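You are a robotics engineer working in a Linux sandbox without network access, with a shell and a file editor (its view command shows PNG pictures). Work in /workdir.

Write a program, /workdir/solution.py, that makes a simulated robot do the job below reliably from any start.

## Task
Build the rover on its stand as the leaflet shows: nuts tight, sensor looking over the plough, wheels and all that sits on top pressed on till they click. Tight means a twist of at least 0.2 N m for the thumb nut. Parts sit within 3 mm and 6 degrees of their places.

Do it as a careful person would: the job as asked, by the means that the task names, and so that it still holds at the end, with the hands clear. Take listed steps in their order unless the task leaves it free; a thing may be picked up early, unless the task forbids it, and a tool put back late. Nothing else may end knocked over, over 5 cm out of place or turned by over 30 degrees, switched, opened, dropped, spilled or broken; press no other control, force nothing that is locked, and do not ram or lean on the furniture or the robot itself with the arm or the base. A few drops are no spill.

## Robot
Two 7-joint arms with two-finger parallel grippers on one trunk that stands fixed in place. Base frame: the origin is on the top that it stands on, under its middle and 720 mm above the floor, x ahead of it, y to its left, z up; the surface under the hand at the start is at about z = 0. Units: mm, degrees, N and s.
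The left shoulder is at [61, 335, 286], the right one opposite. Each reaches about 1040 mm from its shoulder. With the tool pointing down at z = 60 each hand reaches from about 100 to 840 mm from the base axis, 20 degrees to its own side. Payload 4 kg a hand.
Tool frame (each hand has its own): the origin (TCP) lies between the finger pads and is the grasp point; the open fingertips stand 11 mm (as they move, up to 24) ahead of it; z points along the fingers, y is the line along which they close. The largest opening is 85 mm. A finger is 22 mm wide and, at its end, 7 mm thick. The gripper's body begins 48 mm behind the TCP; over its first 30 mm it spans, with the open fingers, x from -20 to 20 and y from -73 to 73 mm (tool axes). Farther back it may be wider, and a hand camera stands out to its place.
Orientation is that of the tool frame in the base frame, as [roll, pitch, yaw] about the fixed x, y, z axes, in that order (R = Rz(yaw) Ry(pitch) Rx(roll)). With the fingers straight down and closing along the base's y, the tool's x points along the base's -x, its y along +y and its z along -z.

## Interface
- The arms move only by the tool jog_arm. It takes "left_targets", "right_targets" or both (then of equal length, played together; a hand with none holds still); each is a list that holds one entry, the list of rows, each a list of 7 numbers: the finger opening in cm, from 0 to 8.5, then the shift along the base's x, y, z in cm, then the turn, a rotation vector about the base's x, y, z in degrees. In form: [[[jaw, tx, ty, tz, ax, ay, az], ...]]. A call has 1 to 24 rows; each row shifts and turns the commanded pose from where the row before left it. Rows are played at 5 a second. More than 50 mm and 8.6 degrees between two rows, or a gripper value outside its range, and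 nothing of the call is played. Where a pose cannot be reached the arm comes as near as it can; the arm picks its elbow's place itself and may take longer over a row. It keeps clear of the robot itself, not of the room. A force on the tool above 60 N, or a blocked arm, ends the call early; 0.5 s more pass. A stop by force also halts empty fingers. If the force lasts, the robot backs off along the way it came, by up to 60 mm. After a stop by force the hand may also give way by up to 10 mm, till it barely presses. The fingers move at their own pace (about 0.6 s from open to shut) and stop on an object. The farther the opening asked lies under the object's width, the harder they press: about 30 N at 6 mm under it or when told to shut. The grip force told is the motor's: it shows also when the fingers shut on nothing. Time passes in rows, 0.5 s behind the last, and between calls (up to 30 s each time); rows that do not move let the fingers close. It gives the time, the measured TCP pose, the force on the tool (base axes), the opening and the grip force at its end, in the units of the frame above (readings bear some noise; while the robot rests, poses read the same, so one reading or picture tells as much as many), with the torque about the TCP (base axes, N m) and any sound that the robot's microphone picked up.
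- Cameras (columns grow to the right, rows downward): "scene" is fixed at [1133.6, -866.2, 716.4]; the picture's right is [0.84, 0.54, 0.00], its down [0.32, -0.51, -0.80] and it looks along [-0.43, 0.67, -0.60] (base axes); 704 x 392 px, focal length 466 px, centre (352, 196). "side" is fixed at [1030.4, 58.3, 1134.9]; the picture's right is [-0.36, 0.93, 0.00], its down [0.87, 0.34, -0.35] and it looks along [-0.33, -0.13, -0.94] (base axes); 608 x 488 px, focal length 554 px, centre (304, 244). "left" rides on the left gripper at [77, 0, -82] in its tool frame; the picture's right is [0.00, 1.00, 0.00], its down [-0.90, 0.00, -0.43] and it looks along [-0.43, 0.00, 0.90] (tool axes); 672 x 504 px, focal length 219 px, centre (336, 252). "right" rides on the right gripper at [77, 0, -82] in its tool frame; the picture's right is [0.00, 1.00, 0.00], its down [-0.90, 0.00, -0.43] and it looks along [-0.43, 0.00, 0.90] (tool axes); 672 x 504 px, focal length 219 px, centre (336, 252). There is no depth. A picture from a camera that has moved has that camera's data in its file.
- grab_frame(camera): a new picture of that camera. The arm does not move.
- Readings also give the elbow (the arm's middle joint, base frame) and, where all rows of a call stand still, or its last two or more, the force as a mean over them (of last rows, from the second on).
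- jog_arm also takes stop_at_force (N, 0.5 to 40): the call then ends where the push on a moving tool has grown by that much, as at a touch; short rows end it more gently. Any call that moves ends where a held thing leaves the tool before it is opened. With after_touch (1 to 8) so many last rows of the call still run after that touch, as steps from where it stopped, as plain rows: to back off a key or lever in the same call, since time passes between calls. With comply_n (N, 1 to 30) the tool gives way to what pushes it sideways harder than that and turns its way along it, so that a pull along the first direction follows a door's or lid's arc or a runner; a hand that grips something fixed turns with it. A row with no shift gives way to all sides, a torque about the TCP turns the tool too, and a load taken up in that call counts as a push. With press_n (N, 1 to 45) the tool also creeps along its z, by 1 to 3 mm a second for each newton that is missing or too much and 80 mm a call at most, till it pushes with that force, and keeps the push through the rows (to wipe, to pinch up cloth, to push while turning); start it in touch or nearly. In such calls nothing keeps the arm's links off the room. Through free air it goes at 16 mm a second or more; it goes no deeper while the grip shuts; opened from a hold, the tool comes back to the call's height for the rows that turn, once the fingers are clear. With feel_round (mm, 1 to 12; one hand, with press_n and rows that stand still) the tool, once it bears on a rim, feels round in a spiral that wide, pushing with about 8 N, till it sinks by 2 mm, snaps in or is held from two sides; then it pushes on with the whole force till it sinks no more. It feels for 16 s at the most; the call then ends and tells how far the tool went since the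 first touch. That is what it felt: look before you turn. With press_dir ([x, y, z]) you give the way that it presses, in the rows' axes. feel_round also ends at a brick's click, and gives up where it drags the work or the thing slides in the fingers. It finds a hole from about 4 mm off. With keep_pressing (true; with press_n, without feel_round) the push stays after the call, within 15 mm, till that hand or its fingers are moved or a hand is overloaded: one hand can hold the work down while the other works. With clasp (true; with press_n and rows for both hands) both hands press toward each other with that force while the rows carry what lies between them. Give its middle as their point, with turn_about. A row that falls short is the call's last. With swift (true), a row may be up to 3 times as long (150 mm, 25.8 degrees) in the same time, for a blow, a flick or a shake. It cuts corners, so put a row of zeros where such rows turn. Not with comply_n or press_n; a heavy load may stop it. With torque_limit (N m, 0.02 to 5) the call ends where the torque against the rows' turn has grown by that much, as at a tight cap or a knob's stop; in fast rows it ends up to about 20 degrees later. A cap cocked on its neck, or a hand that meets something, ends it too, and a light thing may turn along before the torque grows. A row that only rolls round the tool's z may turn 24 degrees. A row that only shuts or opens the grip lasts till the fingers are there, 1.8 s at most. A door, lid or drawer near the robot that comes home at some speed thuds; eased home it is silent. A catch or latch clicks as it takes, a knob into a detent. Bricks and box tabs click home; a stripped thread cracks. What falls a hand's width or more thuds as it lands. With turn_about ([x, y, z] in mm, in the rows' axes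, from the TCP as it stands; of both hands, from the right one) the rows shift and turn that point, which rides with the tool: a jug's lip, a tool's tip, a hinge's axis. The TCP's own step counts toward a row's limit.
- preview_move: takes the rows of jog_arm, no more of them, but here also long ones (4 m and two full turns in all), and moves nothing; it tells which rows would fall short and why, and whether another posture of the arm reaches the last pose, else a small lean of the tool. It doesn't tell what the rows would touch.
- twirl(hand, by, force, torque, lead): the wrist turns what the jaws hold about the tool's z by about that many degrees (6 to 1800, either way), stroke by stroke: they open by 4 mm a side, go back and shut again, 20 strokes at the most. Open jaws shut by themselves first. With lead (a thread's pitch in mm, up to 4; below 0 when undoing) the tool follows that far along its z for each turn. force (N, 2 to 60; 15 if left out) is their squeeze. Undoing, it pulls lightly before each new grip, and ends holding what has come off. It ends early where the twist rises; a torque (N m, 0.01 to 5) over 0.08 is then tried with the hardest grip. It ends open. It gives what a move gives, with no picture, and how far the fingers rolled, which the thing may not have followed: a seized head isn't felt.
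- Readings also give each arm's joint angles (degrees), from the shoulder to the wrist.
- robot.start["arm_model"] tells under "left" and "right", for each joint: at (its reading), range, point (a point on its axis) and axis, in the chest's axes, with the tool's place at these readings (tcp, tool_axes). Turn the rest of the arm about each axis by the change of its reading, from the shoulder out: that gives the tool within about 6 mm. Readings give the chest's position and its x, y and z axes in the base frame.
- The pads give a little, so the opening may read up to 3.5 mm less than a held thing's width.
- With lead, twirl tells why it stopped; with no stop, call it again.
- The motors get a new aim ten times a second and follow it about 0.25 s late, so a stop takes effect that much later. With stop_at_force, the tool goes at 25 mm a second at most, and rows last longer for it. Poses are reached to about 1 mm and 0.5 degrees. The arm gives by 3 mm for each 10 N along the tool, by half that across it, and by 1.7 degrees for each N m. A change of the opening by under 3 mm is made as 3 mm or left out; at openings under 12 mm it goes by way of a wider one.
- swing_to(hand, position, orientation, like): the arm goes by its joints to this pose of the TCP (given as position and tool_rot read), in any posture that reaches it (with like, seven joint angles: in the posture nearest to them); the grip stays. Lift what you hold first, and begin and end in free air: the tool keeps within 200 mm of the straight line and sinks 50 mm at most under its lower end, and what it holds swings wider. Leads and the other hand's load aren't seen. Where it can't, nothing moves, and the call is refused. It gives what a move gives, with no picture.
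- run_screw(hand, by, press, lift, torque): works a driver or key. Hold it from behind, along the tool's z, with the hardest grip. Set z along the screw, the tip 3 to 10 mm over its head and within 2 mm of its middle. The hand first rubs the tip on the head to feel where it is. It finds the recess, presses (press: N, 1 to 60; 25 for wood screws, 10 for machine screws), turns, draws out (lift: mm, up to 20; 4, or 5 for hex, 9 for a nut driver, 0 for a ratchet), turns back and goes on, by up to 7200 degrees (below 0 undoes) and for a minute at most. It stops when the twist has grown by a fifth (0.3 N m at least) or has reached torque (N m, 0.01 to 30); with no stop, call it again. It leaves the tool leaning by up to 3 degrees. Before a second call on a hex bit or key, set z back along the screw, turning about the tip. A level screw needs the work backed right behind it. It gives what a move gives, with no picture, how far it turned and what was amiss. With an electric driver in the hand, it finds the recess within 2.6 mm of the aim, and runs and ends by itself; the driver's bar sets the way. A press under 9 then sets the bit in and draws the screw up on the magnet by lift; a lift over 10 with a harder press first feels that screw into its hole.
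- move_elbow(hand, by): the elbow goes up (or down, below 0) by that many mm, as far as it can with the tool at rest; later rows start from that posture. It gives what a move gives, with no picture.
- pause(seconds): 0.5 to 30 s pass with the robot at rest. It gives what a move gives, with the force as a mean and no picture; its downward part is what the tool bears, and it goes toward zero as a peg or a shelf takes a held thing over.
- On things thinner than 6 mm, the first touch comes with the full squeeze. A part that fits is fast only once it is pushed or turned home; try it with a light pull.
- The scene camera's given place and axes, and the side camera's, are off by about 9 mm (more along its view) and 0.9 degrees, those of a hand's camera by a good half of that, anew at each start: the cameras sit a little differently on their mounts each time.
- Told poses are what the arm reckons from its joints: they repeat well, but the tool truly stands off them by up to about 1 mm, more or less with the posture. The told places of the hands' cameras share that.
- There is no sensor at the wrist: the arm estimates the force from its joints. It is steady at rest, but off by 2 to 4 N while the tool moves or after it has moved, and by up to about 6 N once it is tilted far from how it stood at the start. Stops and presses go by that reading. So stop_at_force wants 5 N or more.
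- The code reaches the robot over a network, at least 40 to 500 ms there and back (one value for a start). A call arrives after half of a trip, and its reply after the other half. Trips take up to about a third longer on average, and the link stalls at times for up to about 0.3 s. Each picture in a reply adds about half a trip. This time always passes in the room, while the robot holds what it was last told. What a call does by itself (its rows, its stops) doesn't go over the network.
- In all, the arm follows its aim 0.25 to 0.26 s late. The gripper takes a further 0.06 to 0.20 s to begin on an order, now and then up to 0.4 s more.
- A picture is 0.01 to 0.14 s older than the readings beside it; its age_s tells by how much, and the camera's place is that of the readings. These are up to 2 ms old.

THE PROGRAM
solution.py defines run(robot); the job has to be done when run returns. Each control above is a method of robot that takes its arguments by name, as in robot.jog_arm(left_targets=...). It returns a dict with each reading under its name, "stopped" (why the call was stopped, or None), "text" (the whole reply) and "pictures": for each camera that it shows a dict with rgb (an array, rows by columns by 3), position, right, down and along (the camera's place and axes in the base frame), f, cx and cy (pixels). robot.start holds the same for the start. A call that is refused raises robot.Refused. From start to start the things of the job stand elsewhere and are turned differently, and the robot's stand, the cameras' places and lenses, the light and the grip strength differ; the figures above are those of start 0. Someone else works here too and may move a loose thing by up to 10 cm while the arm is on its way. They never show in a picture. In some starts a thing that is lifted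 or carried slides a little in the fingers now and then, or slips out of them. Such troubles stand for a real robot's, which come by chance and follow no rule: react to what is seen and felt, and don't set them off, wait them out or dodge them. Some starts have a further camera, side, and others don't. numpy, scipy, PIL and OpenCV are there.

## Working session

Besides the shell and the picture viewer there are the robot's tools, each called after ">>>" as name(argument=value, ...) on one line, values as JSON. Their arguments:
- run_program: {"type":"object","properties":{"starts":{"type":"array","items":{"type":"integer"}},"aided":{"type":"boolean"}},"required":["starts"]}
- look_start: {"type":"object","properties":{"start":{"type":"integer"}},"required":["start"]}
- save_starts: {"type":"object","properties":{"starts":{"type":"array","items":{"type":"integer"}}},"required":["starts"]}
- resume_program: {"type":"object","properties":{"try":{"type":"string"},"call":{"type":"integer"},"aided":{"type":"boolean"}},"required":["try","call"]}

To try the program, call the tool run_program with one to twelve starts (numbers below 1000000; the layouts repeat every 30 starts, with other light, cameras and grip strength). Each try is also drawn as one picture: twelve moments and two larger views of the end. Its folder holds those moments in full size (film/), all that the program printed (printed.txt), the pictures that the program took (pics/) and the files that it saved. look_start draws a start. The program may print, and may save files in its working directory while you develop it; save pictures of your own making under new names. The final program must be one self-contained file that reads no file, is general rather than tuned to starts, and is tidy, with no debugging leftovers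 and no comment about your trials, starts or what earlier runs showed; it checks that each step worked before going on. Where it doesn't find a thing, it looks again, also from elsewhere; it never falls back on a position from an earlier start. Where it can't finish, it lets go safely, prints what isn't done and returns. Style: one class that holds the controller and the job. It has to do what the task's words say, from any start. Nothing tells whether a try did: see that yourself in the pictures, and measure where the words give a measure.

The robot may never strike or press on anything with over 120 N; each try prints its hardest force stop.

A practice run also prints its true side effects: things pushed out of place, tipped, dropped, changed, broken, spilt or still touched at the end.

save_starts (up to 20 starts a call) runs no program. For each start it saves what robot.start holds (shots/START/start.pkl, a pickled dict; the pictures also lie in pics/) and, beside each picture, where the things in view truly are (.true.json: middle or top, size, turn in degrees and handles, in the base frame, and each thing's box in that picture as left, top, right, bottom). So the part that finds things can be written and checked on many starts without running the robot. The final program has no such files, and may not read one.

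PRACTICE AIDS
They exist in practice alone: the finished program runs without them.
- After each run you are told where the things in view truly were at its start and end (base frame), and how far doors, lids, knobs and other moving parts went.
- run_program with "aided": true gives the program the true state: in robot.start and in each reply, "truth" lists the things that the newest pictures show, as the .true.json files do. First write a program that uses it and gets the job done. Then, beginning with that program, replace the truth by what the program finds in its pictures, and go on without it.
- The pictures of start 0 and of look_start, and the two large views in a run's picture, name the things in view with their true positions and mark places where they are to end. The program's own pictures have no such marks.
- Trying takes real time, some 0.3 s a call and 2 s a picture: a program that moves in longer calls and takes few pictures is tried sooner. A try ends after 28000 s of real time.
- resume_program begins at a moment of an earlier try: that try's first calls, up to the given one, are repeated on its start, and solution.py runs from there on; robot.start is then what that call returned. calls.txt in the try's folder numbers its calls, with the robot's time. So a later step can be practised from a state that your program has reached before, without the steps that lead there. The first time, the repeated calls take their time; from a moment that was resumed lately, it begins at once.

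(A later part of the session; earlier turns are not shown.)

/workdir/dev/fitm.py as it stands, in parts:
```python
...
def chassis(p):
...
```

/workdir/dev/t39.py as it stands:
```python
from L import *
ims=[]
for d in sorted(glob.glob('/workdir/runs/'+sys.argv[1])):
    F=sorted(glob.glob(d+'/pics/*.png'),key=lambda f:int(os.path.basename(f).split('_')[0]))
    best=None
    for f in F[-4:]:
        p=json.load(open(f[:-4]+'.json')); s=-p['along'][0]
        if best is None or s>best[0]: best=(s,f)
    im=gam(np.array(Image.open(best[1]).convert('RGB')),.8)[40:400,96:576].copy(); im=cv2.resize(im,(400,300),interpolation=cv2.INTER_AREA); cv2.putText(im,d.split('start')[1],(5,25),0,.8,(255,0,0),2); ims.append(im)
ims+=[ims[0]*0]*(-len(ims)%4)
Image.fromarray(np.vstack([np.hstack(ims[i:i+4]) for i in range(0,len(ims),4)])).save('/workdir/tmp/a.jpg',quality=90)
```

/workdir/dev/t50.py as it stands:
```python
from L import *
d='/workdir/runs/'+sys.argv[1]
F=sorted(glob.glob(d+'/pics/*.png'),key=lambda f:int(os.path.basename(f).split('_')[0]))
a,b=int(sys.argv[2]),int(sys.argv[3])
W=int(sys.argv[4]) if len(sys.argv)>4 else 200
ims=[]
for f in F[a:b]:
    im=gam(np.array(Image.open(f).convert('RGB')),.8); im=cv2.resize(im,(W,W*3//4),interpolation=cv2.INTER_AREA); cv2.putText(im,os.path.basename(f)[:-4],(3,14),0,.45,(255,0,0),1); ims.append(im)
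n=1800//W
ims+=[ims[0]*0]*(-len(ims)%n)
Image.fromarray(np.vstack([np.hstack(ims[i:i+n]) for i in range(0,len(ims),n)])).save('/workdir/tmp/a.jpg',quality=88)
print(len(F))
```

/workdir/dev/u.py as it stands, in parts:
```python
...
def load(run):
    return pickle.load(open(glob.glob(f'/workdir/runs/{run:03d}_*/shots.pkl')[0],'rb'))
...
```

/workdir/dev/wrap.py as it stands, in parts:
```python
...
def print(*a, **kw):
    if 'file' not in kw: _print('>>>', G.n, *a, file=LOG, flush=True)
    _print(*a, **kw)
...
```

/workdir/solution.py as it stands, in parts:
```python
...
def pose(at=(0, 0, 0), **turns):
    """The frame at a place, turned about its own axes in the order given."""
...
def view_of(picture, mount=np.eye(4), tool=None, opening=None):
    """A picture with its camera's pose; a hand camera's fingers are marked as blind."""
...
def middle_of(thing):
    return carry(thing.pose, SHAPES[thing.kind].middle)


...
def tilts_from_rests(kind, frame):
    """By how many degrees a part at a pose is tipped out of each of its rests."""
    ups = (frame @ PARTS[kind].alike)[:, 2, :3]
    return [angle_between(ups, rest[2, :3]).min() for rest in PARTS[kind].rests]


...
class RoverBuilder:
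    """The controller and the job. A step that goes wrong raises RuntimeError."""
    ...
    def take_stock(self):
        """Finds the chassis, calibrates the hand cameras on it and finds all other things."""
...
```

>>> run_program(starts=[86,87,88,89,91,92,93])

```text
start 86: the program ran to its end; ended at 1477 s after 686 calls; force stops 0; side effects: none; picture: runs/032_start86/film.png
truly, at the start (base frame, mm): drive motor middle [832.0, -408.0, 16.0], turned -55.0 degrees; drive motor middle [783.0, -443.0, 16.0], turned -55.0 degrees; motor clamp middle [618.0, -257.0, 9.0], turned -172.0 degrees; drive motor middle [719.0, 96.0, 16.0], turned -97.0 degrees; drive motor middle [659.0, 103.0, 16.0], turned -97.0 degrees; motor clamp middle [861.0, -191.0, 9.0], turned 115.0 degrees; rover battery middle [721.0, -549.0, 13.0], turned 5.0 degrees; thumb nut middle [476.0, -388.0, 8.0], turned -16.0 degrees; thumb nut middle [480.0, -101.0, 8.0], turned -111.0 degrees; rover wheel middle [685.0, -352.0, 33.0], turned 103.0 degrees; rover wheel middle [744.0, 16.0, 33.0], turned 92.0 degrees; rover wheel middle [593.0, -373.0, 33.0], turned 103.0 degrees; rover wheel middle [650.0, 12.0, 33.0], turned 92.0 degrees; deck middle [538.0, -514.0, 8.0], turned 91.0 degrees; controller middle [869.0, 39.0, 12.0], turned -88.0 degrees; plough middle [467.0, 77.0, 17.0], turned -86.0 degrees
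truly, at the end (base frame, mm): drive motor middle [704.0, -192.0, 42.0], turned 0.0 degrees; drive motor middle [580.0, -192.0, 42.0], turned 0.0 degrees; motor clamp middle [704.0, -150.0, 54.0], turned -91.0 degrees; drive motor middle [704.0, -109.0, 42.0], turned -180.0 degrees; drive motor middle [580.0, -109.0, 42.0], turned 44.0 degrees; motor clamp middle [580.0, -150.0, 54.0], turned -91.0 degrees; rover battery middle [642.0, -151.0, 43.0], turned 90.0 degrees; thumb nut middle [704.0, -150.0, 70.0], turned -17.0 degrees; thumb nut middle [580.0, -150.0, 70.0], turned -138.0 degrees; rover wheel middle [704.0, -225.0, 42.0], turned 0.0 degrees; rover wheel middle [704.0, -76.0, 42.0], turned -180.0 degrees; rover wheel middle [580.0, -224.0, 42.0], turned 0.0 degrees; rover wheel middle [580.0, -76.0, 42.0], turned 0.0 degrees; deck middle [642.0, -150.0, 74.0], turned 90.0 degrees; controller middle [642.0, -150.0, 84.0], turned 90.0 degrees; plough middle [752.0, -150.0, 37.0], turned 90.0 degrees
The rover is built.

start 87: the program ran to its end; ended at 1548 s after 679 calls; force stops 0; side effects: none; picture: runs/032_start87/film.png
truly, at the start (base frame, mm): drive motor middle [813.0, -368.0, 16.0], turned -90.0 degrees; drive motor middle [753.0, -368.0, 16.0], turned -90.0 degrees; motor clamp middle [454.0, -456.0, 9.0], turned -86.0 degrees; drive motor middle [618.0, 85.0, 16.0], turned -97.0 degrees; drive motor middle [559.0, 92.0, 16.0], turned -97.0 degrees; motor clamp middle [833.0, 149.0, 9.0], turned 84.0 degrees; rover battery middle [325.0, -520.0, 13.0], turned -145.0 degrees; thumb nut middle [477.0, -75.0, 8.0], turned 62.0 degrees; thumb nut middle [439.0, -317.0, 8.0], turned -81.0 degrees; rover wheel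 middle [629.0, -372.0, 33.0], turned 83.0 degrees; rover wheel middle [747.0, -22.0, 33.0], turned 98.0 degrees; rover wheel middle [536.0, -361.0, 33.0], turned 83.0 degrees; rover wheel middle [654.0, -35.0, 33.0], turned 98.0 degrees; deck middle [655.0, -539.0, 8.0], turned -122.0 degrees; controller middle [749.0, 65.0, 12.0], turned 165.0 degrees; plough middle [459.0, 190.0, 14.0], turned -71.0 degrees
truly, at the end (base frame, mm): drive motor middle [529.0, -241.0, 42.0], turned 172.0 degrees; drive motor middle [654.0, -241.0, 42.0], turned 0.0 degrees; motor clamp middle [530.0, -200.0, 54.0], turned -90.0 degrees; drive motor middle [529.0, -158.0, 42.0], turned 157.0 degrees; drive motor middle [654.0, -157.0, 42.0], turned 66.0 degrees; motor clamp middle [654.0, -199.0, 54.0], turned 91.0 degrees; rover battery middle [591.0, -199.0, 43.0], turned -89.0 degrees; thumb nut middle [530.0, -200.0, 70.0], turned 5.0 degrees; thumb nut middle [654.0, -199.0, 70.0], turned -80.0 degrees; rover wheel middle [654.0, -273.0, 42.0], turned 0.0 degrees; rover wheel middle [529.0, -125.0, 42.0], turned -180.0 degrees; rover wheel middle [529.0, -274.0, 42.0], turned 0.0 degrees; rover wheel middle [654.0, -124.0, 42.0], turned -180.0 degrees; deck middle [592.0, -199.0, 74.0], turned -90.0 degrees; controller middle [592.0, -199.0, 84.0], turned 91.0 degrees; plough middle [702.0, -199.0, 37.0], turned 90.0 degrees
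Trying again: the plough isn't where it was.
The rover is built.

start 88: the program ran to its end; ended at 1629 s after 716 calls; force stops 0; side effects: none; picture: runs/032_start88/film.png
truly, at the start (base frame, mm): drive motor middle [673.0, -394.0, 16.0], turned -61.0 degrees; drive motor middle [620.0, -424.0, 16.0], turned -61.0 degrees; motor clamp middle [484.0, -450.0, 9.0], turned 53.0 degrees; drive motor middle [759.0, 127.0, 16.0], turned -110.0 degrees; drive motor middle [703.0, 148.0, 16.0], turned -110.0 degrees; motor clamp middle [572.0, -12.0, 9.0], turned 31.0 degrees; rover battery middle [778.0, -404.0, 13.0], turned 171.0 degrees; thumb nut middle [862.0, -213.0, 8.0], turned 112.0 degrees; thumb nut middle [488.0, 8.0, 8.0], turned -23.0 degrees; rover wheel middle [776.0, -310.0, 33.0], turned 85.0 degrees; rover wheel middle [765.0, -5.0, 33.0], turned 72.0 degrees; rover wheel middle [682.0, -301.0, 33.0], turned 85.0 degrees; rover wheel middle [676.0, 24.0, 33.0], turned 72.0 degrees; deck middle [626.0, -619.0, 8.0], turned 124.0 degrees; controller middle [838.0, -128.0, 12.0], turned -61.0 degrees; plough middle [427.0, 238.0, 17.0], turned -105.0 degrees
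truly, at the end (base frame, mm): drive motor middle [702.0, -192.0, 42.0], turned 52.0 degrees; drive motor middle [579.0, -191.0, 42.0], turned 161.0 degrees; motor clamp middle [579.0, -149.0, 54.0], turned 89.0 degrees; drive motor middle [703.0, -109.0, 42.0], turned 180.0 degrees; drive motor middle [579.0, -108.0, 42.0], turned 22.0 degrees; motor clamp middle [703.0, -151.0, 54.0], turned 90.0 degrees; rover battery middle [642.0, -150.0, 43.0], turned -91.0 degrees; thumb nut middle [703.0, -151.0, 70.0], turned 177.0 degrees; thumb nut middle [579.0, -149.0, 70.0], turned -51.0 degrees; rover wheel middle [578.0, -224.0, 42.0], turned -1.0 degrees; rover wheel middle [704.0, -76.0, 42.0], turned 180.0 degrees; rover wheel middle [702.0, -225.0, 42.0], turned 179.0 degrees; rover wheel middle [580.0, -75.0, 42.0], turned -1.0 degrees; deck middle [641.0, -150.0, 74.0], turned 89.0 degrees; controller middle [641.0, -150.0, 84.0], turned -91.0 degrees; plough middle [751.0, -151.0, 37.0], turned 89.0 degrees
Trying again: the motor isn't where it was.
Trying again: the wheel isn't where it was.
Trying again: the wheel isn't where it was.
Trying again: no deck is within reach.
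The rover is built.

start 89: the program ran to its end; ended at 1403 s after 676 calls; force stops 0; side effects: none; picture: runs/032_start89/film.png
truly, at the start (base frame, mm): drive motor middle [682.0, -401.0, 16.0], turned -91.0 degrees; drive motor middle [622.0, -401.0, 16.0], turned -91.0 degrees; motor clamp middle [636.0, -550.0, 9.0], turned 169.0 degrees; drive motor middle [752.0, 135.0, 16.0], turned -81.0 degrees; drive motor middle [693.0, 126.0, 16.0], turned -81.0 degrees; motor clamp middle [857.0, 82.0, 9.0], turned -32.0 degrees; rover battery middle [779.0, -409.0, 13.0], turned -110.0 degrees; thumb nut middle [515.0, -259.0, 8.0], turned -101.0 degrees; thumb nut middle [518.0, -319.0, 8.0], turned 79.0 degrees; rover wheel middle [843.0, -247.0, 33.0], turned 91.0 degrees; rover wheel middle [625.0, -11.0, 33.0], turned 92.0 degrees; rover wheel middle [749.0, -248.0, 33.0], turned 91.0 degrees; rover wheel middle [531.0, -14.0, 33.0], turned 92.0 degrees; deck middle [430.0, -415.0, 8.0], turned 176.0 degrees; controller middle [750.0, 24.0, 12.0], turned -22.0 degrees; plough middle [471.0, 222.0, 17.0], turned -146.0 degrees
truly, at the end (base frame, mm): drive motor middle [703.0, -193.0, 42.0], turned 94.0 degrees; drive motor middle [579.0, -190.0, 42.0], turned 89.0 degrees; motor clamp middle [579.0, -149.0, 54.0], turned -91.0 degrees; drive motor middle [703.0, -110.0, 42.0], turned 179.0 degrees; drive motor middle [580.0, -108.0, 42.0], turned -96.0 degrees; motor clamp middle [703.0, -151.0, 54.0], turned 89.0 degrees; rover battery middle [642.0, -149.0, 43.0], turned -91.0 degrees; thumb nut middle [579.0, -149.0, 70.0], turned -102.0 degrees; thumb nut middle [703.0, -151.0, 70.0], turned 15.0 degrees; rover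 wheel middle [704.0, -77.0, 42.0], turned 179.0 degrees; rover wheel middle [581.0, -75.0, 42.0], turned -5.0 degrees; rover wheel middle [702.0, -225.0, 42.0], turned -1.0 degrees; rover wheel middle [578.0, -223.0, 42.0], turned -2.0 degrees; deck middle [641.0, -150.0, 74.0], turned -91.0 degrees; controller middle [641.0, -150.0, 84.0], turned -91.0 degrees; plough middle [751.0, -152.0, 37.0], turned 89.0 degrees
The rover is built.

start 91: the program ran to its end; ended at 1405 s after 639 calls; force stops 0; side effects: none; picture: runs/032_start91/film.png
truly, at the start (base frame, mm): drive motor middle [814.0, -441.0, 16.0], turned -85.0 degrees; drive motor middle [754.0, -446.0, 16.0], turned -85.0 degrees; motor clamp middle [507.0, -333.0, 9.0], turned -162.0 degrees; drive motor middle [713.0, 87.0, 16.0], turned -93.0 degrees; drive motor middle [653.0, 90.0, 16.0], turned -93.0 degrees; motor clamp middle [454.0, -87.0, 9.0], turned -170.0 degrees; rover battery middle [762.0, -615.0, 13.0], turned -97.0 degrees; thumb nut middle [425.0, -396.0, 8.0], turned -157.0 degrees; thumb nut middle [436.0, -198.0, 8.0], turned -114.0 degrees; rover wheel middle [756.0, -353.0, 33.0], turned 81.0 degrees; rover wheel middle [666.0, -9.0, 33.0], turned 92.0 degrees; rover wheel middle [663.0, -339.0, 33.0], turned 81.0 degrees; rover wheel middle [572.0, -11.0, 33.0], turned 92.0 degrees; deck middle [533.0, -595.0, 8.0], turned 43.0 degrees; controller middle [812.0, 62.0, 12.0], turned 100.0 degrees; plough middle [437.0, 197.0, 17.0], turned 75.0 degrees
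truly, at the end (base frame, mm): drive motor middle [652.0, -242.0, 42.0], turned -1.0 degrees; drive motor middle [529.0, -241.0, 42.0], turned -1.0 degrees; motor clamp middle [529.0, -198.0, 54.0], turned -91.0 degrees; drive motor middle [653.0, -159.0, 42.0], turned -108.0 degrees; drive motor middle [530.0, -157.0, 42.0], turned 77.0 degrees; motor clamp middle [653.0, -201.0, 54.0], turned 89.0 degrees; rover battery middle [590.0, -200.0, 43.0], turned -91.0 degrees; thumb nut middle [653.0, -200.0, 70.0], turned 141.0 degrees; thumb nut middle [529.0, -199.0, 70.0], turned -143.0 degrees; rover wheel middle [529.0, -273.0, 42.0], turned -1.0 degrees; rover wheel middle [530.0, -124.0, 42.0], turned -1.0 degrees; rover wheel middle [652.0, -275.0, 42.0], turned 0.0 degrees; rover wheel middle [654.0, -127.0, 42.0], turned 180.0 degrees; deck middle [591.0, -199.0, 74.0], turned 89.0 degrees; controller middle [591.0, -199.0, 84.0], turned 89.0 degrees; plough middle [701.0, -201.0, 37.0], turned 89.0 degrees
The rover is built.

start 92: the program ran to its end; ended at 1507 s after 682 calls; force stops 0; side effects: none; picture: runs/032_start92/film.png
truly, at the start (base frame, mm): drive motor middle [686.0, -434.0, 16.0], turned -95.0 degrees; drive motor middle [626.0, -429.0, 16.0], turned -95.0 degrees; motor clamp middle [526.0, -543.0, 9.0], turned -87.0 degrees; drive motor middle [746.0, 97.0, 16.0], turned -115.0 degrees; drive motor middle [692.0, 122.0, 16.0], turned -115.0 degrees; motor clamp middle [599.0, 119.0, 9.0], turned 131.0 degrees; rover battery middle [827.0, -147.0, 13.0], turned -180.0 degrees; thumb nut middle [521.0, -315.0, 8.0], turned 17.0 degrees; thumb nut middle [767.0, -36.0, 8.0], turned 68.0 degrees;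 rover wheel middle [707.0, -323.0, 33.0], turned 74.0 degrees; rover wheel middle [733.0, 15.0, 33.0], turned 90.0 degrees; rover wheel middle [616.0, -297.0, 33.0], turned 74.0 degrees; rover wheel middle [639.0, 15.0, 33.0], turned 90.0 degrees; deck middle [472.0, -412.0, 8.0], turned -171.0 degrees; controller middle [800.0, 315.0, 12.0], turned -23.0 degrees; plough middle [487.0, 52.0, 20.0], turned -98.0 degrees
truly, at the end (base frame, mm): drive motor middle [704.0, -190.0, 42.0], turned -95.0 degrees; drive motor middle [580.0, -192.0, 42.0], turned 114.0 degrees; motor clamp middle [579.0, -151.0, 54.0], turned -91.0 degrees; drive motor middle [703.0, -108.0, 42.0], turned 86.0 degrees; drive motor middle [579.0, -109.0, 42.0], turned 76.0 degrees; motor clamp middle [704.0, -149.0, 54.0], turned 90.0 degrees; rover battery middle [641.0, -150.0, 43.0], turned 90.0 degrees; thumb nut middle [579.0, -151.0, 70.0], turned -6.0 degrees; thumb nut middle [703.0, -149.0, 70.0], turned 65.0 degrees; rover wheel middle [704.0, -223.0, 42.0], turned -179.0 degrees; rover wheel middle [702.0, -75.0, 42.0], turned -179.0 degrees; rover wheel middle [580.0, -225.0, 42.0], turned -179.0 degrees; rover wheel middle [579.0, -76.0, 42.0], turned -179.0 degrees; deck middle [641.0, -150.0, 74.0], turned -89.0 degrees; controller middle [641.0, -150.0, 84.0], turned -90.0 degrees; plough middle [751.0, -149.0, 37.0], turned 91.0 degrees
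The rover is built.

start 93: the program ran to its end; ended at 1743 s after 718 calls; force stops 0; side effects: none; picture: runs/032_start93/film.png
truly, at the start (base frame, mm): drive motor middle [814.0, -440.0, 16.0], turned -104.0 degrees; drive motor middle [756.0, -425.0, 16.0], turned -104.0 degrees; motor clamp middle [618.0, -507.0, 9.0], turned 98.0 degrees; drive motor middle [700.0, 57.0, 16.0], turned -84.0 degrees; drive motor middle [640.0, 51.0, 16.0], turned -84.0 degrees; motor clamp middle [782.0, 39.0, 9.0], turned 113.0 degrees; rover battery middle [480.0, -334.0, 13.0], turned -139.0 degrees; thumb nut middle [499.0, -498.0, 8.0], turned 145.0 degrees; thumb nut middle [442.0, -161.0, 8.0], turned -113.0 degrees; rover wheel middle [680.0, -360.0, 33.0], turned 94.0 degrees; rover wheel middle [674.0, -61.0, 33.0], turned 80.0 degrees; rover wheel middle [586.0, -367.0, 33.0], turned 94.0 degrees; rover wheel middle [581.0, -45.0, 33.0], turned 80.0 degrees; deck middle [367.0, -517.0, 8.0], turned -122.0 degrees; controller middle [797.0, -114.0, 12.0], turned -77.0 degrees; plough middle [510.0, 125.0, 21.0], turned 91.0 degrees
truly, at the end (base frame, mm): drive motor middle [529.0, -242.0, 42.0], turned 0.0 degrees; drive motor middle [653.0, -241.0, 42.0], turned -1.0 degrees; motor clamp middle [529.0, -199.0, 54.0], turned 90.0 degrees; drive motor middle [652.0, -158.0, 42.0], turned -179.0 degrees; drive motor middle [528.0, -158.0, 42.0], turned 129.0 degrees; motor clamp middle [653.0, -199.0, 54.0], turned 89.0 degrees; rover battery middle [591.0, -199.0, 43.0], turned 90.0 degrees; thumb nut middle [653.0, -199.0, 70.0], turned 143.0 degrees; thumb nut middle [529.0, -200.0, 70.0], turned -142.0 degrees; rover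 wheel middle [652.0, -274.0, 42.0], turned 0.0 degrees; rover wheel middle [528.0, -125.0, 42.0], turned 0.0 degrees; rover wheel middle [529.0, -274.0, 42.0], turned -180.0 degrees; rover wheel middle [652.0, -125.0, 42.0], turned -179.0 degrees; deck middle [591.0, -199.0, 74.0], turned -90.0 degrees; controller middle [591.0, -199.0, 84.0], turned -91.0 degrees; plough middle [701.0, -199.0, 37.0], turned 90.0 degrees
Trying again: the battery slipped out of the fingers.
Trying again: the sensor slipped out of the fingers.
The rover is built.
```

```bash
cd /workdir/dev && python t39.py '032*' && cp ../tmp/a.jpg ../tmp/b.jpg; awk '{printf "%s", substr($4,1,1)} $4=="grab_frame"{printf "%s ", $1}' ../runs/032_start88/calls.txt | fold -w 200; echo; python t50.py 032_start88 92 112 360
```

```text
ssg3 sg5 sg7 sg9 sg11 sg13 ssg16 sg18 sg20 sg22 sg24 sjg27 jjjjjjjjjjsg39 jjg42 jjjjg47 jjjg51 sjg54 jjjjjjjjjjsg66 jjg69 jjjjg74 jjjg78 ssjg82 jjjjjjjjjjsg94 jjg97 jjjjjjjjg106 jjjg110 ssjg114 jsjsg1
19 sg121 sg123 sg125 ssjg129 jjjjjjjjjjsg141 jjg144 jjjjg149 jjjg153 sjg156 jjjjjjjjjjsg168 jjg171 jjjjg176 jjjg180 sjg183 jjjjjjjjjjsg195 jjg198 jjjjg203 jjjg207 sjg210 jjjjjjjjjsg221 jjg224 jjjjg229
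 jjjjtjjjjtjjjjtjjjjtjjjg253 sjg256 jjjjjjjjjjsg268 jjjjjjsjg277 jjjjjjjjjjsg289 jjg292 jjjjg297 jjjjtjjjjtjjjjtjjjjtjjjg321 sjg324 jjsg328 sg330 sg332 sg334 sjg337 jjjjjjjjsg347 jjg350 jjjjjjjjjjjjjj
jg366 ssjg370 jjjjjjjjjjsg382 jjg385 jjjjjjjjjjjjjg399 ssjg403 jjjjjjjjjjsg415 jjg418 jjjjjjjjjjjjjjg433 sjg436 jjsg440 sg442 sg444 sg446 sjg449 jjjjjjjjjjsg461 jjg464 jjjjjjjjjjjjjjjjg481 sjg484 jjjj
jjjjjjsg496 jjg499 jjjjg504 jjjg508 jjsg512 sg514 sg516 sjg519 jjjjjjjjjsg530 jjg533 jjjjjjjjjjjjjjjg549 sjg552 jjjjjjjjjjsg564 jjg567 jjjjjjjjjjjjjjjg583 ssjg587 jjjjjjjjjjsg599 jjjjjjsjsjg610 jjjjjj
jjjjsg622 jjg625 jjjjjjjjjjjjjjg640 ssjg644 jjjjjjjjjsg655 jjg658 jjjjjjjjjjjjjjjjjg676 sjg679 jjjjjjjjjsg690 jjg693 jjjjjjjjjjjg705 sjsg709 sg711 sg713 sg715 s
122
```

View /workdir/tmp/b.jpg

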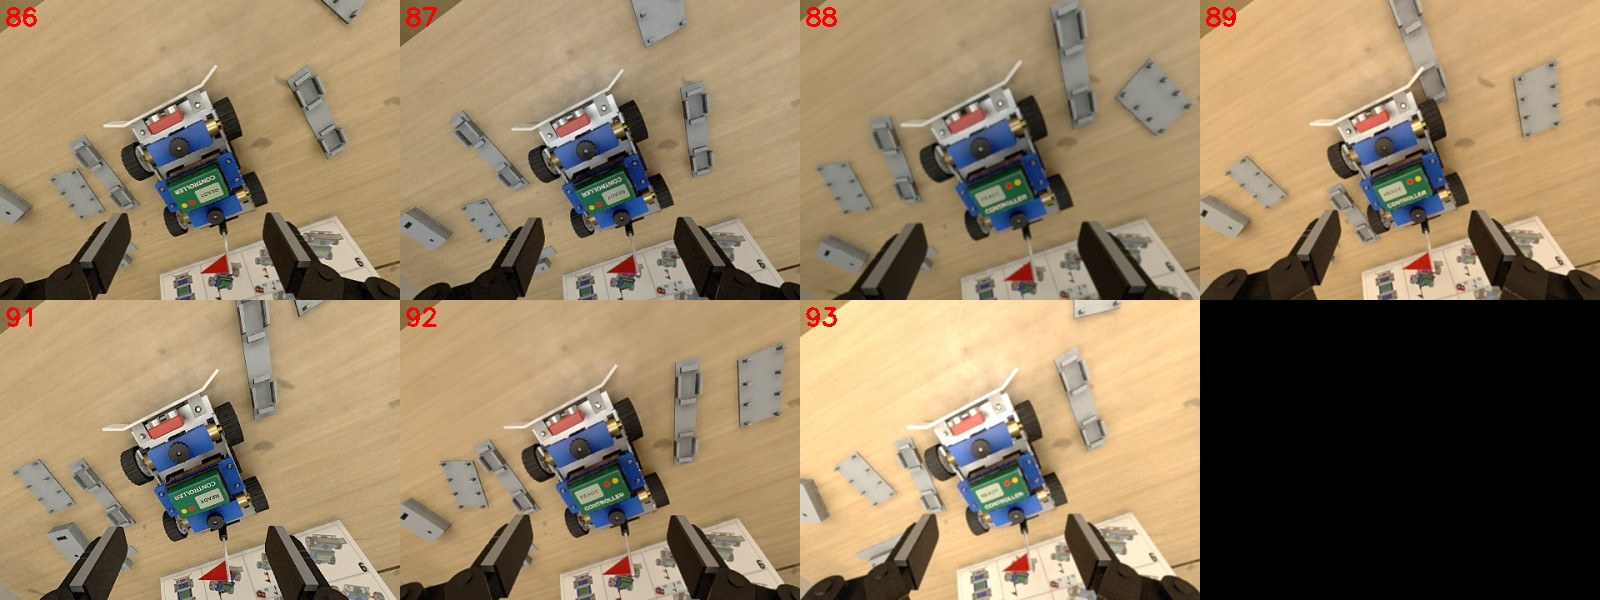

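View /workdir/tmp/a.jpg

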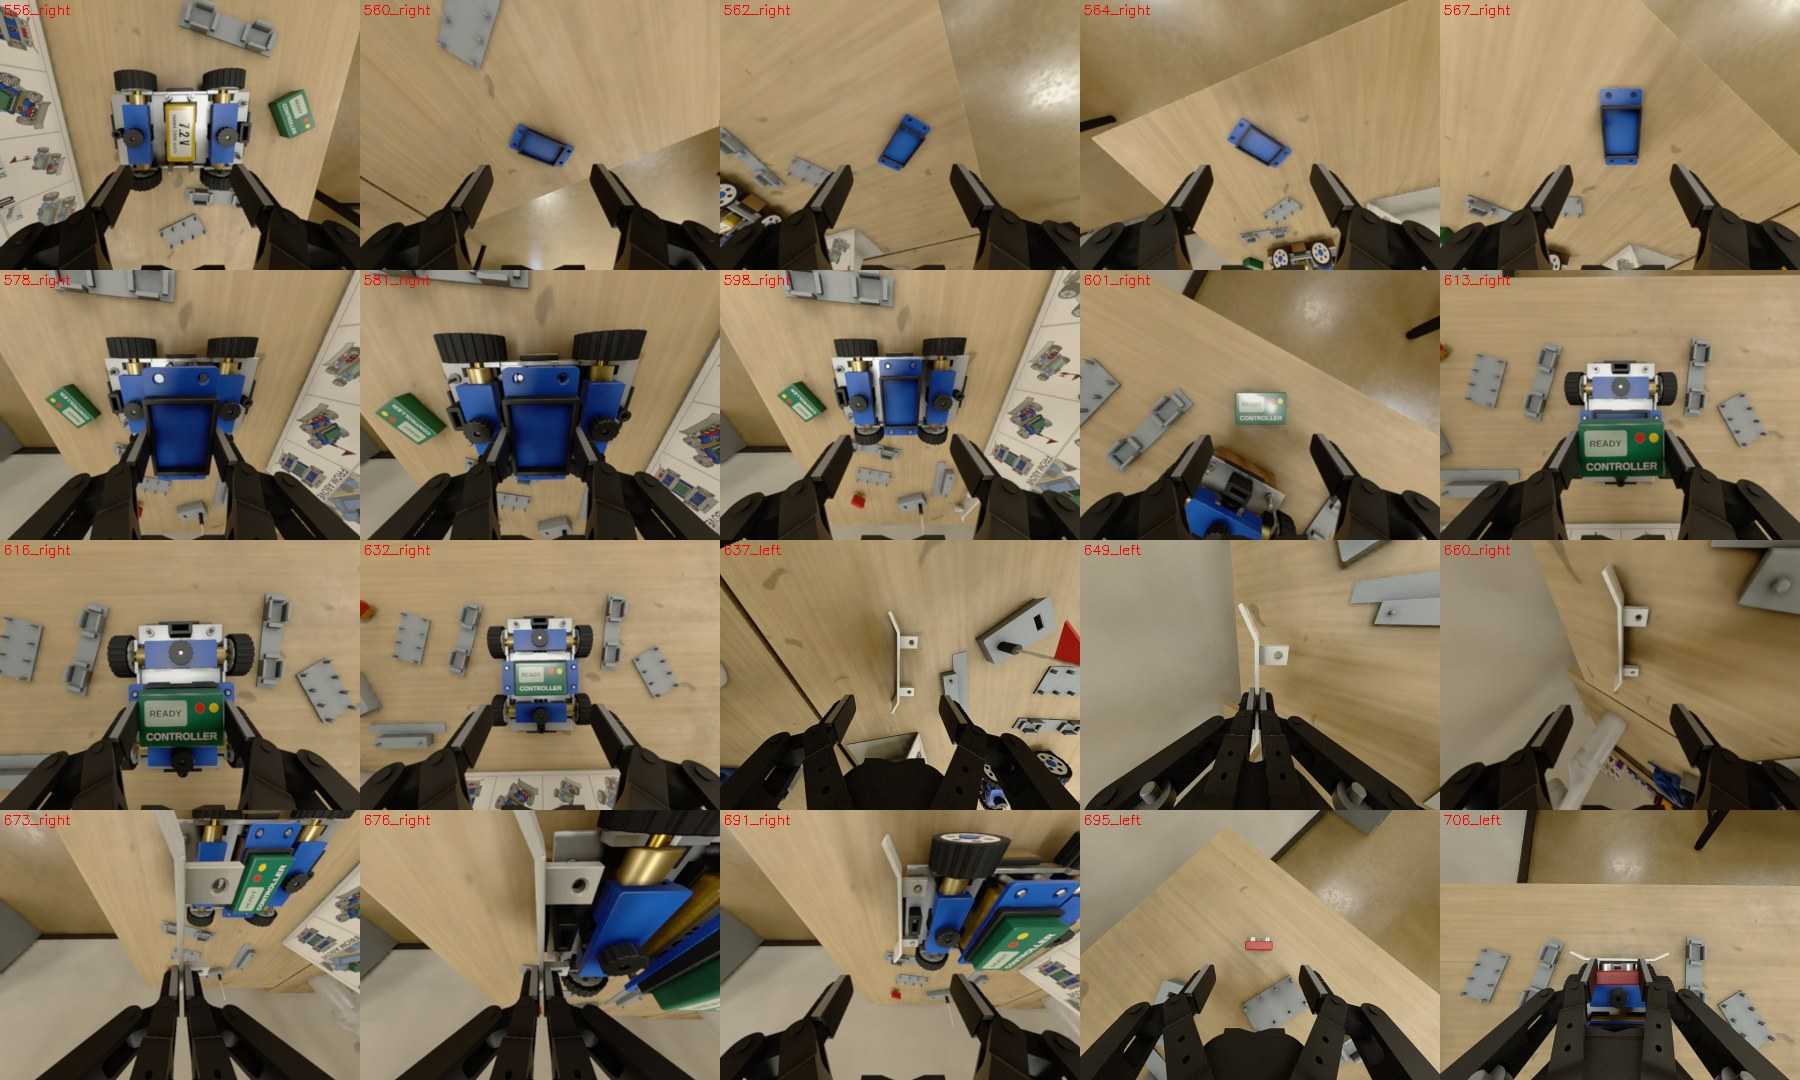

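```bash
cd /workdir/dev && cat > t51.py <<'EOF'
from L import *
import solution as S
d='/workdir/runs/'+sys.argv[1]
F=sorted(glob.glob(d+'/pics/*.png'),key=lambda f:int(os.path.basename(f).split('_')[0]))
F=[f for f in F if 0<int(os.path.basename(f).split('_')[0]) and os.path.basename(f).split('_')[1][:-4] in ('left','right')][:11]
print([os.path.basename(f) for f in F])
cam=np.eye(4); cam[:3,:3]=Rotation.from_matrix(np.array([[0,1,0],[-.9,0,-.43],[-.43,0,.9]]).T).as_matrix(); cam[:3,3]=[77,0,-82]
seen={'left':[],'right':[]}
for f in F:
    p=json.load(open(f[:-4]+'.json')); p['rgb']=np.array(Image.open(f).convert('RGB'))
    v=S.view_of(p); seen[os.path.basename(f).split('_')[1][:-4]].append(S.view_of(p,np.eye(4),v.told@inv(cam),85))
b=S.RoverBuilder(S.Record(start={'pictures':{'x':p}}))
b.use=lambda h:None; b.survey=lambda m,r:seen
b.take_stock()
print(b.chassis.pose[:3,3])
for t in b.loose:
    tl=S.tilts_from_rests(t.kind,t.pose); print(t.kind,round(t.match,2),S.middle_of(t).round(),np.argmin(tl),round(min(tl)))
EOF
timeout 500 python t51.py 032_start88
```

```text
['004_left.png', '006_left.png', '009_left.png', '011_left.png', '013_left.png', '016_left.png', '020_right.png', '023_right.png', '025_right.png', '028_right.png', '030_right.png']
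[ 641.66 -150.4     0.  ]
battery 0.51 [ 779. -402.   14.] 0 0
deck 0.51 [ 626. -616.    4.] 2 5
controller 0.57 [ 838. -127.   12.] 0 0
clamp 0.57 [572. -14.   9.] 0 0
clamp 0.53 [ 484. -449.    9.] 0 0
wheel 0.71 [677.  24.  33.] 0 0
wheel 0.58 [766.  -5.  33.] 0 0
wheel 0.47 [ 775. -310.   36.] 0 0
wheel 0.46 [ 683. -301.   33.] 0 0
mast 0.75 [576. 254.  65.] 0 94
sensor 0.67 [783. 216.  18.] 0 55
motor 0.65 [760. 127.  16.] 0 0
motor 0.6 [704. 148.  16.] 0 0
motor 0.41 [ 621. -423.   16.] 0 0
motor 0.37 [ 673. -394.   18.] 0 0
nut 0.75 [489.   8.   8.] 0 0
nut 0.48 [ 863. -213.    8.] 0 0
plough 0.74 [427. 237.  17.] 0 34
```

>>> run_program(starts=[94,95,96,97,98,99,100])

```text
start 94: the program ran to its end; ended at 1807 s after 750 calls; force stops 0; side effects: none; picture: runs/033_start94/film.png
truly, at the start (base frame, mm): drive motor middle [796.0, -62.0, 16.0], turned -74.0 degrees; drive motor middle [738.0, -78.0, 16.0], turned -74.0 degrees; motor clamp middle [579.0, -84.0, 9.0], turned 84.0 degrees; drive motor middle [671.0, 483.0, 16.0], turned -81.0 degrees; drive motor middle [612.0, 473.0, 16.0], turned -81.0 degrees; motor clamp middle [422.0, 150.0, 9.0], turned 95.0 degrees; rover battery middle [553.0, -235.0, 13.0], turned 167.0 degrees; thumb nut middle [643.0, -83.0, 8.0], turned 30.0 degrees; thumb nut middle [486.0, 124.0, 8.0], turned 142.0 degrees; rover wheel middle [669.0, 39.0, 33.0], turned 84.0 degrees; rover wheel middle [679.0, 336.0, 33.0], turned 90.0 degrees; rover wheel middle [576.0, 48.0, 33.0], turned 84.0 degrees; rover wheel middle [585.0, 336.0, 33.0], turned 90.0 degrees; deck middle [450.0, 7.0, 8.0], turned -75.0 degrees; controller middle [802.0, 455.0, 12.0], turned 176.0 degrees; plough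 middle [559.0, 637.0, 20.0], turned 67.0 degrees
truly, at the end (base frame, mm): drive motor middle [654.0, 159.0, 42.0], turned 0.0 degrees; drive motor middle [530.0, 158.0, 42.0], turned 0.0 degrees; motor clamp middle [654.0, 200.0, 54.0], turned 91.0 degrees; drive motor middle [654.0, 242.0, 42.0], turned 40.0 degrees; drive motor middle [530.0, 241.0, 42.0], turned 29.0 degrees; motor clamp middle [530.0, 199.0, 54.0], turned 90.0 degrees; rover battery middle [592.0, 201.0, 43.0], turned -90.0 degrees; thumb nut middle [653.0, 200.0, 70.0], turned 126.0 degrees; thumb nut middle [529.0, 200.0, 70.0], turned 118.0 degrees; rover wheel middle [530.0, 126.0, 42.0], turned 0.0 degrees; rover wheel middle [653.0, 275.0, 42.0], turned -180.0 degrees; rover wheel middle [654.0, 126.0, 42.0], turned 0.0 degrees; rover wheel middle [529.0, 274.0, 42.0], turned -180.0 degrees; deck middle [591.0, 200.0, 74.0], turned -90.0 degrees; controller middle [591.0, 200.0, 84.0], turned -90.0 degrees; plough middle [702.0, 201.0, 37.0], turned 90.0 degrees
Trying again: the motor isn't where it was.
Trying again: stopped in row 2 (left hand): the held thing left the tool; the commanded pose is now the measured one.
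Trying again: the plough isn't where it was.
Trying again: the sensor slipped out of the fingers.
The rover is built.

start 95: the program ran to its end; ended at 1567 s after 741 calls; force stops 0; side effects: none; picture: runs/033_start95/film.png
truly, at the start (base frame, mm): drive motor middle [691.0, -414.0, 16.0], turned -94.0 degrees; drive motor middle [631.0, -410.0, 16.0], turned -94.0 degrees; motor clamp middle [518.0, -544.0, 9.0], turned -9.0 degrees; drive motor middle [685.0, 124.0, 16.0], turned -113.0 degrees; drive motor middle [630.0, 148.0, 16.0], turned -113.0 degrees; motor clamp middle [778.0, 231.0, 9.0], turned 132.0 degrees; rover battery middle [764.0, -551.0, 13.0], turned -147.0 degrees; thumb nut middle [620.0, -487.0, 8.0], turned 179.0 degrees; thumb nut middle [655.0, -288.0, 8.0], turned -9.0 degrees; rover wheel middle [868.0, -271.0, 33.0], turned 96.0 degrees; rover wheel middle [718.0, -8.0, 33.0], turned 87.0 degrees; rover wheel middle [774.0, -280.0, 33.0], turned 96.0 degrees; rover wheel middle [625.0, -3.0, 33.0], turned 87.0 degrees; deck middle [405.0, -478.0, 8.0], turned 76.0 degrees; controller middle [691.0, 348.0, 12.0], turned 120.0 degrees; plough middle [520.0, 92.0, 15.0], turned 41.0 degrees
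truly, at the end (base frame, mm): drive motor middle [703.0, -192.0, 42.0], turned 156.0 degrees; drive motor middle [579.0, -191.0, 42.0], turned 159.0 degrees; motor clamp middle [579.0, -150.0, 54.0], turned 89.0 degrees; drive motor middle [580.0, -107.0, 42.0], turned 25.0 degrees; drive motor middle [704.0, -109.0, 42.0], turned -1.0 degrees; motor clamp middle [703.0, -151.0, 54.0], turned 89.0 degrees; rover battery middle [642.0, -149.0, 43.0], turned -91.0 degrees; thumb nut middle [703.0, -151.0, 70.0], turned 153.0 degrees; thumb nut middle [579.0, -149.0, 70.0], turned -6.0 degrees; rover wheel middle [704.0, -77.0, 42.0], turned 179.0 degrees; rover wheel middle [578.0, -224.0, 42.0], turned -1.0 degrees; rover wheel middle [702.0, -225.0, 42.0], turned -1.0 degrees; rover wheel middle [580.0, -75.0, 42.0], turned -1.0 degrees; deck middle [641.0, -150.0, 74.0], turned 89.0 degrees; controller middle [641.0, -150.0, 84.0], turned 89.0 degrees; plough middle [751.0, -151.0, 37.0], turned 89.0 degrees
Trying again: the fingers missed the sensor.
The rover is built.

start 96: the program ran to its end; ended at 1483 s after 679 calls; force stops 1, the hardest at 60 N; side effects: none; picture: runs/033_start96/film.png
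truly, at the start (base frame, mm): drive motor middle [741.0, -565.0, 16.0], turned -111.0 degrees; drive motor middle [685.0, -544.0, 16.0], turned -111.0 degrees; motor clamp middle [473.0, -416.0, 9.0], turned 178.0 degrees; drive motor middle [806.0, 8.0, 16.0], turned -86.0 degrees; drive motor middle [746.0, 4.0, 16.0], turned -86.0 degrees; motor clamp middle [721.0, 171.0, 9.0], turned -169.0 degrees; rover battery middle [448.0, -680.0, 13.0], turned 112.0 degrees; thumb nut middle [382.0, -514.0, 8.0], turned -159.0 degrees; thumb nut middle [623.0, 204.0, 8.0], turned -96.0 degrees; rover wheel middle [747.0, -351.0, 33.0], turned 90.0 degrees; rover wheel middle [691.0, -124.0, 33.0], turned 80.0 degrees; rover wheel middle [653.0, -351.0, 33.0], turned 90.0 degrees; rover wheel middle [598.0, -107.0, 33.0], turned 80.0 degrees; deck middle [511.0, -553.0, 8.0], turned 24.0 degrees; controller middle [490.0, -121.0, 12.0], turned 94.0 degrees; plough middle [445.0, 40.0, 21.0], turned 82.0 degrees
truly, at the end (base frame, mm): drive motor middle [529.0, -291.0, 42.0], turned 0.0 degrees; drive motor middle [653.0, -290.0, 42.0], turned -53.0 degrees; motor clamp middle [530.0, -250.0, 54.0], turned -90.0 degrees; drive motor middle [653.0, -208.0, 42.0], turned -180.0 degrees; drive motor middle [530.0, -209.0, 42.0], turned -180.0 degrees; motor clamp middle [654.0, -250.0, 54.0], turned 90.0 degrees; rover battery middle [592.0, -250.0, 43.0], turned 90.0 degrees; thumb nut middle [530.0, -250.0, 70.0], turned -123.0 degrees; thumb nut middle [654.0, -249.0, 70.0], turned -155.0 degrees; rover wheel middle [530.0, -324.0, 42.0], turned 0.0 degrees; rover wheel middle [529.0, -176.0, 42.0], turned -180.0 degrees; rover wheel middle [653.0, -323.0, 42.0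], turned -1.0 degrees; rover wheel middle [653.0, -175.0, 42.0], turned 178.0 degrees; deck middle [592.0, -249.0, 74.0], turned 90.0 degrees; controller middle [592.0, -249.0, 84.0], turned 91.0 degrees; plough middle [702.0, -249.0, 37.0], turned 90.0 degrees
The rover is built.

start 97: the program ran to its end; ended at 1601 s after 699 calls; force stops 0; side effects: none; picture: runs/033_start97/film.png
truly, at the start (base frame, mm): drive motor middle [719.0, -456.0, 16.0], turned -91.0 degrees; drive motor middle [659.0, -455.0, 16.0], turned -91.0 degrees; motor clamp middle [807.0, -424.0, 9.0], turned -171.0 degrees; drive motor middle [687.0, 99.0, 16.0], turned -91.0 degrees; drive motor middle [627.0, 101.0, 16.0], turned -91.0 degrees; motor clamp middle [539.0, 108.0, 9.0], turned 84.0 degrees; rover battery middle [555.0, -535.0, 13.0], turned -174.0 degrees; thumb nut middle [799.0, -104.0, 8.0], turned 107.0 degrees; thumb nut middle [423.0, -221.0, 8.0], turned -100.0 degrees; rover wheel middle [656.0, -271.0, 33.0], turned 91.0 degrees; rover wheel middle [657.0, 17.0, 33.0], turned 88.0 degrees; rover wheel middle [562.0, -272.0, 33.0], turned 91.0 degrees; rover wheel middle [563.0, 20.0, 33.0], turned 88.0 degrees; deck middle [415.0, -436.0, 8.0], turned -28.0 degrees; controller middle [496.0, 350.0, 12.0], turned 11.0 degrees; plough middle [519.0, -44.0, 17.0], turned 2.0 degrees
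truly, at the end (base frame, mm): drive motor middle [530.0, -192.0, 42.0], turned 98.0 degrees; drive motor middle [653.0, -192.0, 42.0], turned 94.0 degrees; motor clamp middle [654.0, -151.0, 54.0], turned -91.0 degrees; drive motor middle [654.0, -109.0, 42.0], turned -76.0 degrees; drive motor middle [530.0, -109.0, 42.0], turned -70.0 degrees; motor clamp middle [530.0, -151.0, 54.0], turned 90.0 degrees; rover battery middle [593.0, -151.0, 43.0], turned -90.0 degrees; thumb nut middle [654.0, -150.0, 70.0], turned 137.0 degrees; thumb nut middle [530.0, -150.0, 70.0], turned -101.0 degrees; rover wheel middle [653.0, -225.0, 42.0], turned 178.0 degrees; rover wheel middle [530.0, -77.0, 42.0], turned -2.0 degrees; rover wheel middle [530.0, -225.0, 42.0], turned 179.0 degrees; rover wheel middle [653.0, -76.0, 42.0], turned 0.0 degrees; deck middle [592.0, -150.0, 74.0], turned 90.0 degrees; controller middle [592.0, -150.0, 84.0], turned 91.0 degrees; plough middle [702.0, -150.0, 37.0], turned 90.0 degrees
Trying again: the right hand felt something in its way.
The rover is built.

start 98: the program ran to its end; ended at 1633 s after 713 calls; force stops 0; side effects: none; picture: runs/033_start98/film.png
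truly, at the start (base frame, mm): drive motor middle [679.0, -452.0, 16.0], turned -82.0 degrees; drive motor middle [619.0, -459.0, 16.0], turned -82.0 degrees; motor clamp middle [508.0, -493.0, 9.0], turned -91.0 degrees; drive motor middle [615.0, 122.0, 16.0], turned -119.0 degrees; drive motor middle [563.0, 151.0, 16.0], turned -119.0 degrees; motor clamp middle [725.0, 328.0, 9.0], turned -92.0 degrees; rover battery middle [326.0, -479.0, 13.0], turned 119.0 degrees; thumb nut middle [764.0, -553.0, 8.0], turned 52.0 degrees; thumb nut middle [438.0, -250.0, 8.0], turned 94.0 degrees; rover wheel middle [573.0, -316.0, 33.0], turned 96.0 degrees; rover wheel middle [726.0, 29.0, 33.0], turned 111.0 degrees; rover wheel middle [479.0, -327.0, 33.0], turned 96.0 degrees; rover wheel middle [638.0, -4.0, 33.0], turned 111.0 degrees; deck middle [758.0, -301.0, 8.0], turned 95.0 degrees; controller middle [709.0, 212.0, 12.0], turned 53.0 degrees; plough middle [427.0, 50.0, 20.0], turned -100.0 degrees
truly, at the end (base frame, mm): drive motor middle [529.0, -191.0, 42.0], turned -88.0 degrees; drive motor middle [653.0, -192.0, 42.0], turned -87.0 degrees; motor clamp middle [529.0, -150.0, 54.0], turned -91.0 degrees; drive motor middle [530.0, -108.0, 42.0], turned 89.0 degrees; drive motor middle [653.0, -109.0, 42.0], turned 92.0 degrees; motor clamp middle [654.0, -151.0, 54.0], turned -90.0 degrees; rover battery middle [591.0, -151.0, 43.0], turned 89.0 degrees; thumb nut middle [653.0, -151.0, 70.0], turned 81.0 degrees; thumb nut middle [529.0, -150.0, 70.0], turned 66.0 degrees; rover wheel middle [652.0, -225.0, 42.0], turned -2.0 degrees; rover wheel middle [654.0, -77.0, 42.0], turned 180.0 degrees; rover wheel middle [529.0, -223.0, 42.0],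 turned -1.0 degrees; rover wheel middle [530.0, -75.0, 42.0], turned 172.0 degrees; deck middle [591.0, -150.0, 74.0], turned 89.0 degrees; controller middle [591.0, -150.0, 84.0], turned -90.0 degrees; plough middle [701.0, -151.0, 37.0], turned 89.0 degrees
Trying again: the fingers missed the nut.
The rover is built.

start 99: the program ran to its end; ended at 1685 s after 759 calls; force stops 0; side effects: none; picture: runs/033_start99/film.png
truly, at the start (base frame, mm): drive motor middle [816.0, -379.0, 16.0], turned -101.0 degrees; drive motor middle [757.0, -368.0, 16.0], turned -101.0 degrees; motor clamp middle [437.0, -258.0, 9.0], turned 84.0 degrees; drive motor middle [733.0, 42.0, 16.0], turned -91.0 degrees; drive motor middle [673.0, 42.0, 16.0], turned -91.0 degrees; motor clamp middle [794.0, 174.0, 9.0], turned 72.0 degrees; rover battery middle [609.0, -610.0, 13.0], turned 163.0 degrees; thumb nut middle [327.0, -525.0, 8.0], turned -79.0 degrees; thumb nut middle [457.0, -96.0, 8.0], turned -144.0 degrees; rover wheel middle [675.0, -425.0, 33.0], turned 70.0 degrees; rover wheel middle [722.0, -39.0, 33.0], turned 95.0 degrees; rover wheel middle [587.0, -392.0, 33.0], turned 70.0 degrees; rover wheel middle [629.0, -48.0, 33.0], turned 95.0 degrees; deck middle [458.0, -395.0, 8.0], turned 168.0 degrees; controller middle [815.0, 50.0, 12.0], turned -86.0 degrees; plough middle [495.0, 33.0, 14.0], turned -94.0 degrees
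truly, at the end (base frame, mm): drive motor middle [529.0, -242.0, 42.0], turned 0.0 degrees; drive motor middle [653.0, -242.0, 42.0], turned 0.0 degrees; motor clamp middle [529.0, -201.0, 54.0], turned 90.0 degrees; drive motor middle [653.0, -159.0, 42.0], turned -180.0 degrees; drive motor middle [529.0, -159.0, 42.0], turned 91.0 degrees; motor clamp middle [653.0, -200.0, 54.0], turned -90.0 degrees; rover battery middle [591.0, -201.0, 43.0], turned -90.0 degrees; thumb nut middle [653.0, -201.0, 70.0], turned -79.0 degrees; thumb nut middle [529.0, -201.0, 70.0], turned -175.0 degrees; rover wheel middle [529.0, -274.0, 42.0], turned -1.0 degrees; rover wheel middle [653.0, -126.0, 42.0], turned -180.0 degrees; rover wheel middle [653.0, -275.0, 42.0], turned 0.0 degrees; rover wheel middle [529.0, -127.0, 42.0], turned 177.0 degrees; deck middle [591.0, -201.0, 74.0], turned -90.0 degrees; controller middle [591.0, -201.0, 84.0], turned -90.0 degrees; plough middle [701.0, -200.0, 37.0], turned 90.0 degrees
Trying again: the sensor didn't slide along.
Trying again: the sensor sits badly in the fingers.
Trying again: the sensor isn't where it was.
The rover is built.

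start 100: the program ran to its end; ended at 1524 s after 691 calls; force stops 0; side effects: none; picture: runs/033_start100/film.png
truly, at the start (base frame, mm): drive motor middle [729.0, -441.0, 16.0], turned -82.0 degrees; drive motor middle [670.0, -449.0, 16.0], turned -82.0 degrees; motor clamp middle [558.0, -407.0, 9.0], turned -56.0 degrees; drive motor middle [735.0, 125.0, 16.0], turned -75.0 degrees; drive motor middle [677.0, 110.0, 16.0], turned -75.0 degrees; motor clamp middle [895.0, -141.0, 9.0], turned -95.0 degrees; rover battery middle [816.0, -270.0, 13.0], turned -72.0 degrees; thumb nut middle [486.0, -378.0, 8.0], turned -64.0 degrees; thumb nut middle [464.0, -219.0, 8.0], turned -162.0 degrees; rover wheel middle [657.0, -280.0, 33.0], turned 78.0 degrees; rover wheel middle [690.0, 0.0, 33.0], turned 91.0 degrees; rover wheel middle [565.0, -260.0, 33.0], turned 78.0 degrees; rover wheel middle [596.0, -1.0, 33.0], turned 91.0 degrees; deck middle [445.0, -485.0, 8.0], turned 123.0 degrees; controller middle [814.0, 164.0, 12.0], turned -87.0 degrees; plough middle [467.0, 99.0, 17.0], turned -85.0 degrees
truly, at the end (base frame, mm): drive motor middle [703.0, -190.0, 42.0], turned 136.0 degrees; drive motor middle [579.0, -192.0, 42.0], turned 87.0 degrees; motor clamp middle [579.0, -150.0, 54.0], turned -89.0 degrees; drive motor middle [703.0, -107.0, 42.0], turned -179.0 degrees; drive motor middle [579.0, -109.0, 42.0], turned -103.0 degrees; motor clamp middle [703.0, -149.0, 54.0], turned -91.0 degrees; rover battery middle [641.0, -149.0, 43.0], turned -89.0 degrees; thumb nut middle [579.0, -150.0, 70.0], turned -91.0 degrees; thumb nut middle [703.0, -149.0, 70.0], turned -126.0 degrees; rover wheel middle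 [703.0, -223.0, 42.0], turned -180.0 degrees; rover wheel middle [702.0, -74.0, 42.0], turned -179.0 degrees; rover wheel middle [579.0, -225.0, 42.0], turned 2.0 degrees; rover wheel middle [579.0, -76.0, 42.0], turned -179.0 degrees; deck middle [641.0, -149.0, 74.0], turned 90.0 degrees; controller middle [641.0, -149.0, 84.0], turned -90.0 degrees; plough middle [751.0, -148.0, 37.0], turned 91.0 degrees
Trying again: the fingers missed the clamp.
The rover is built.
```

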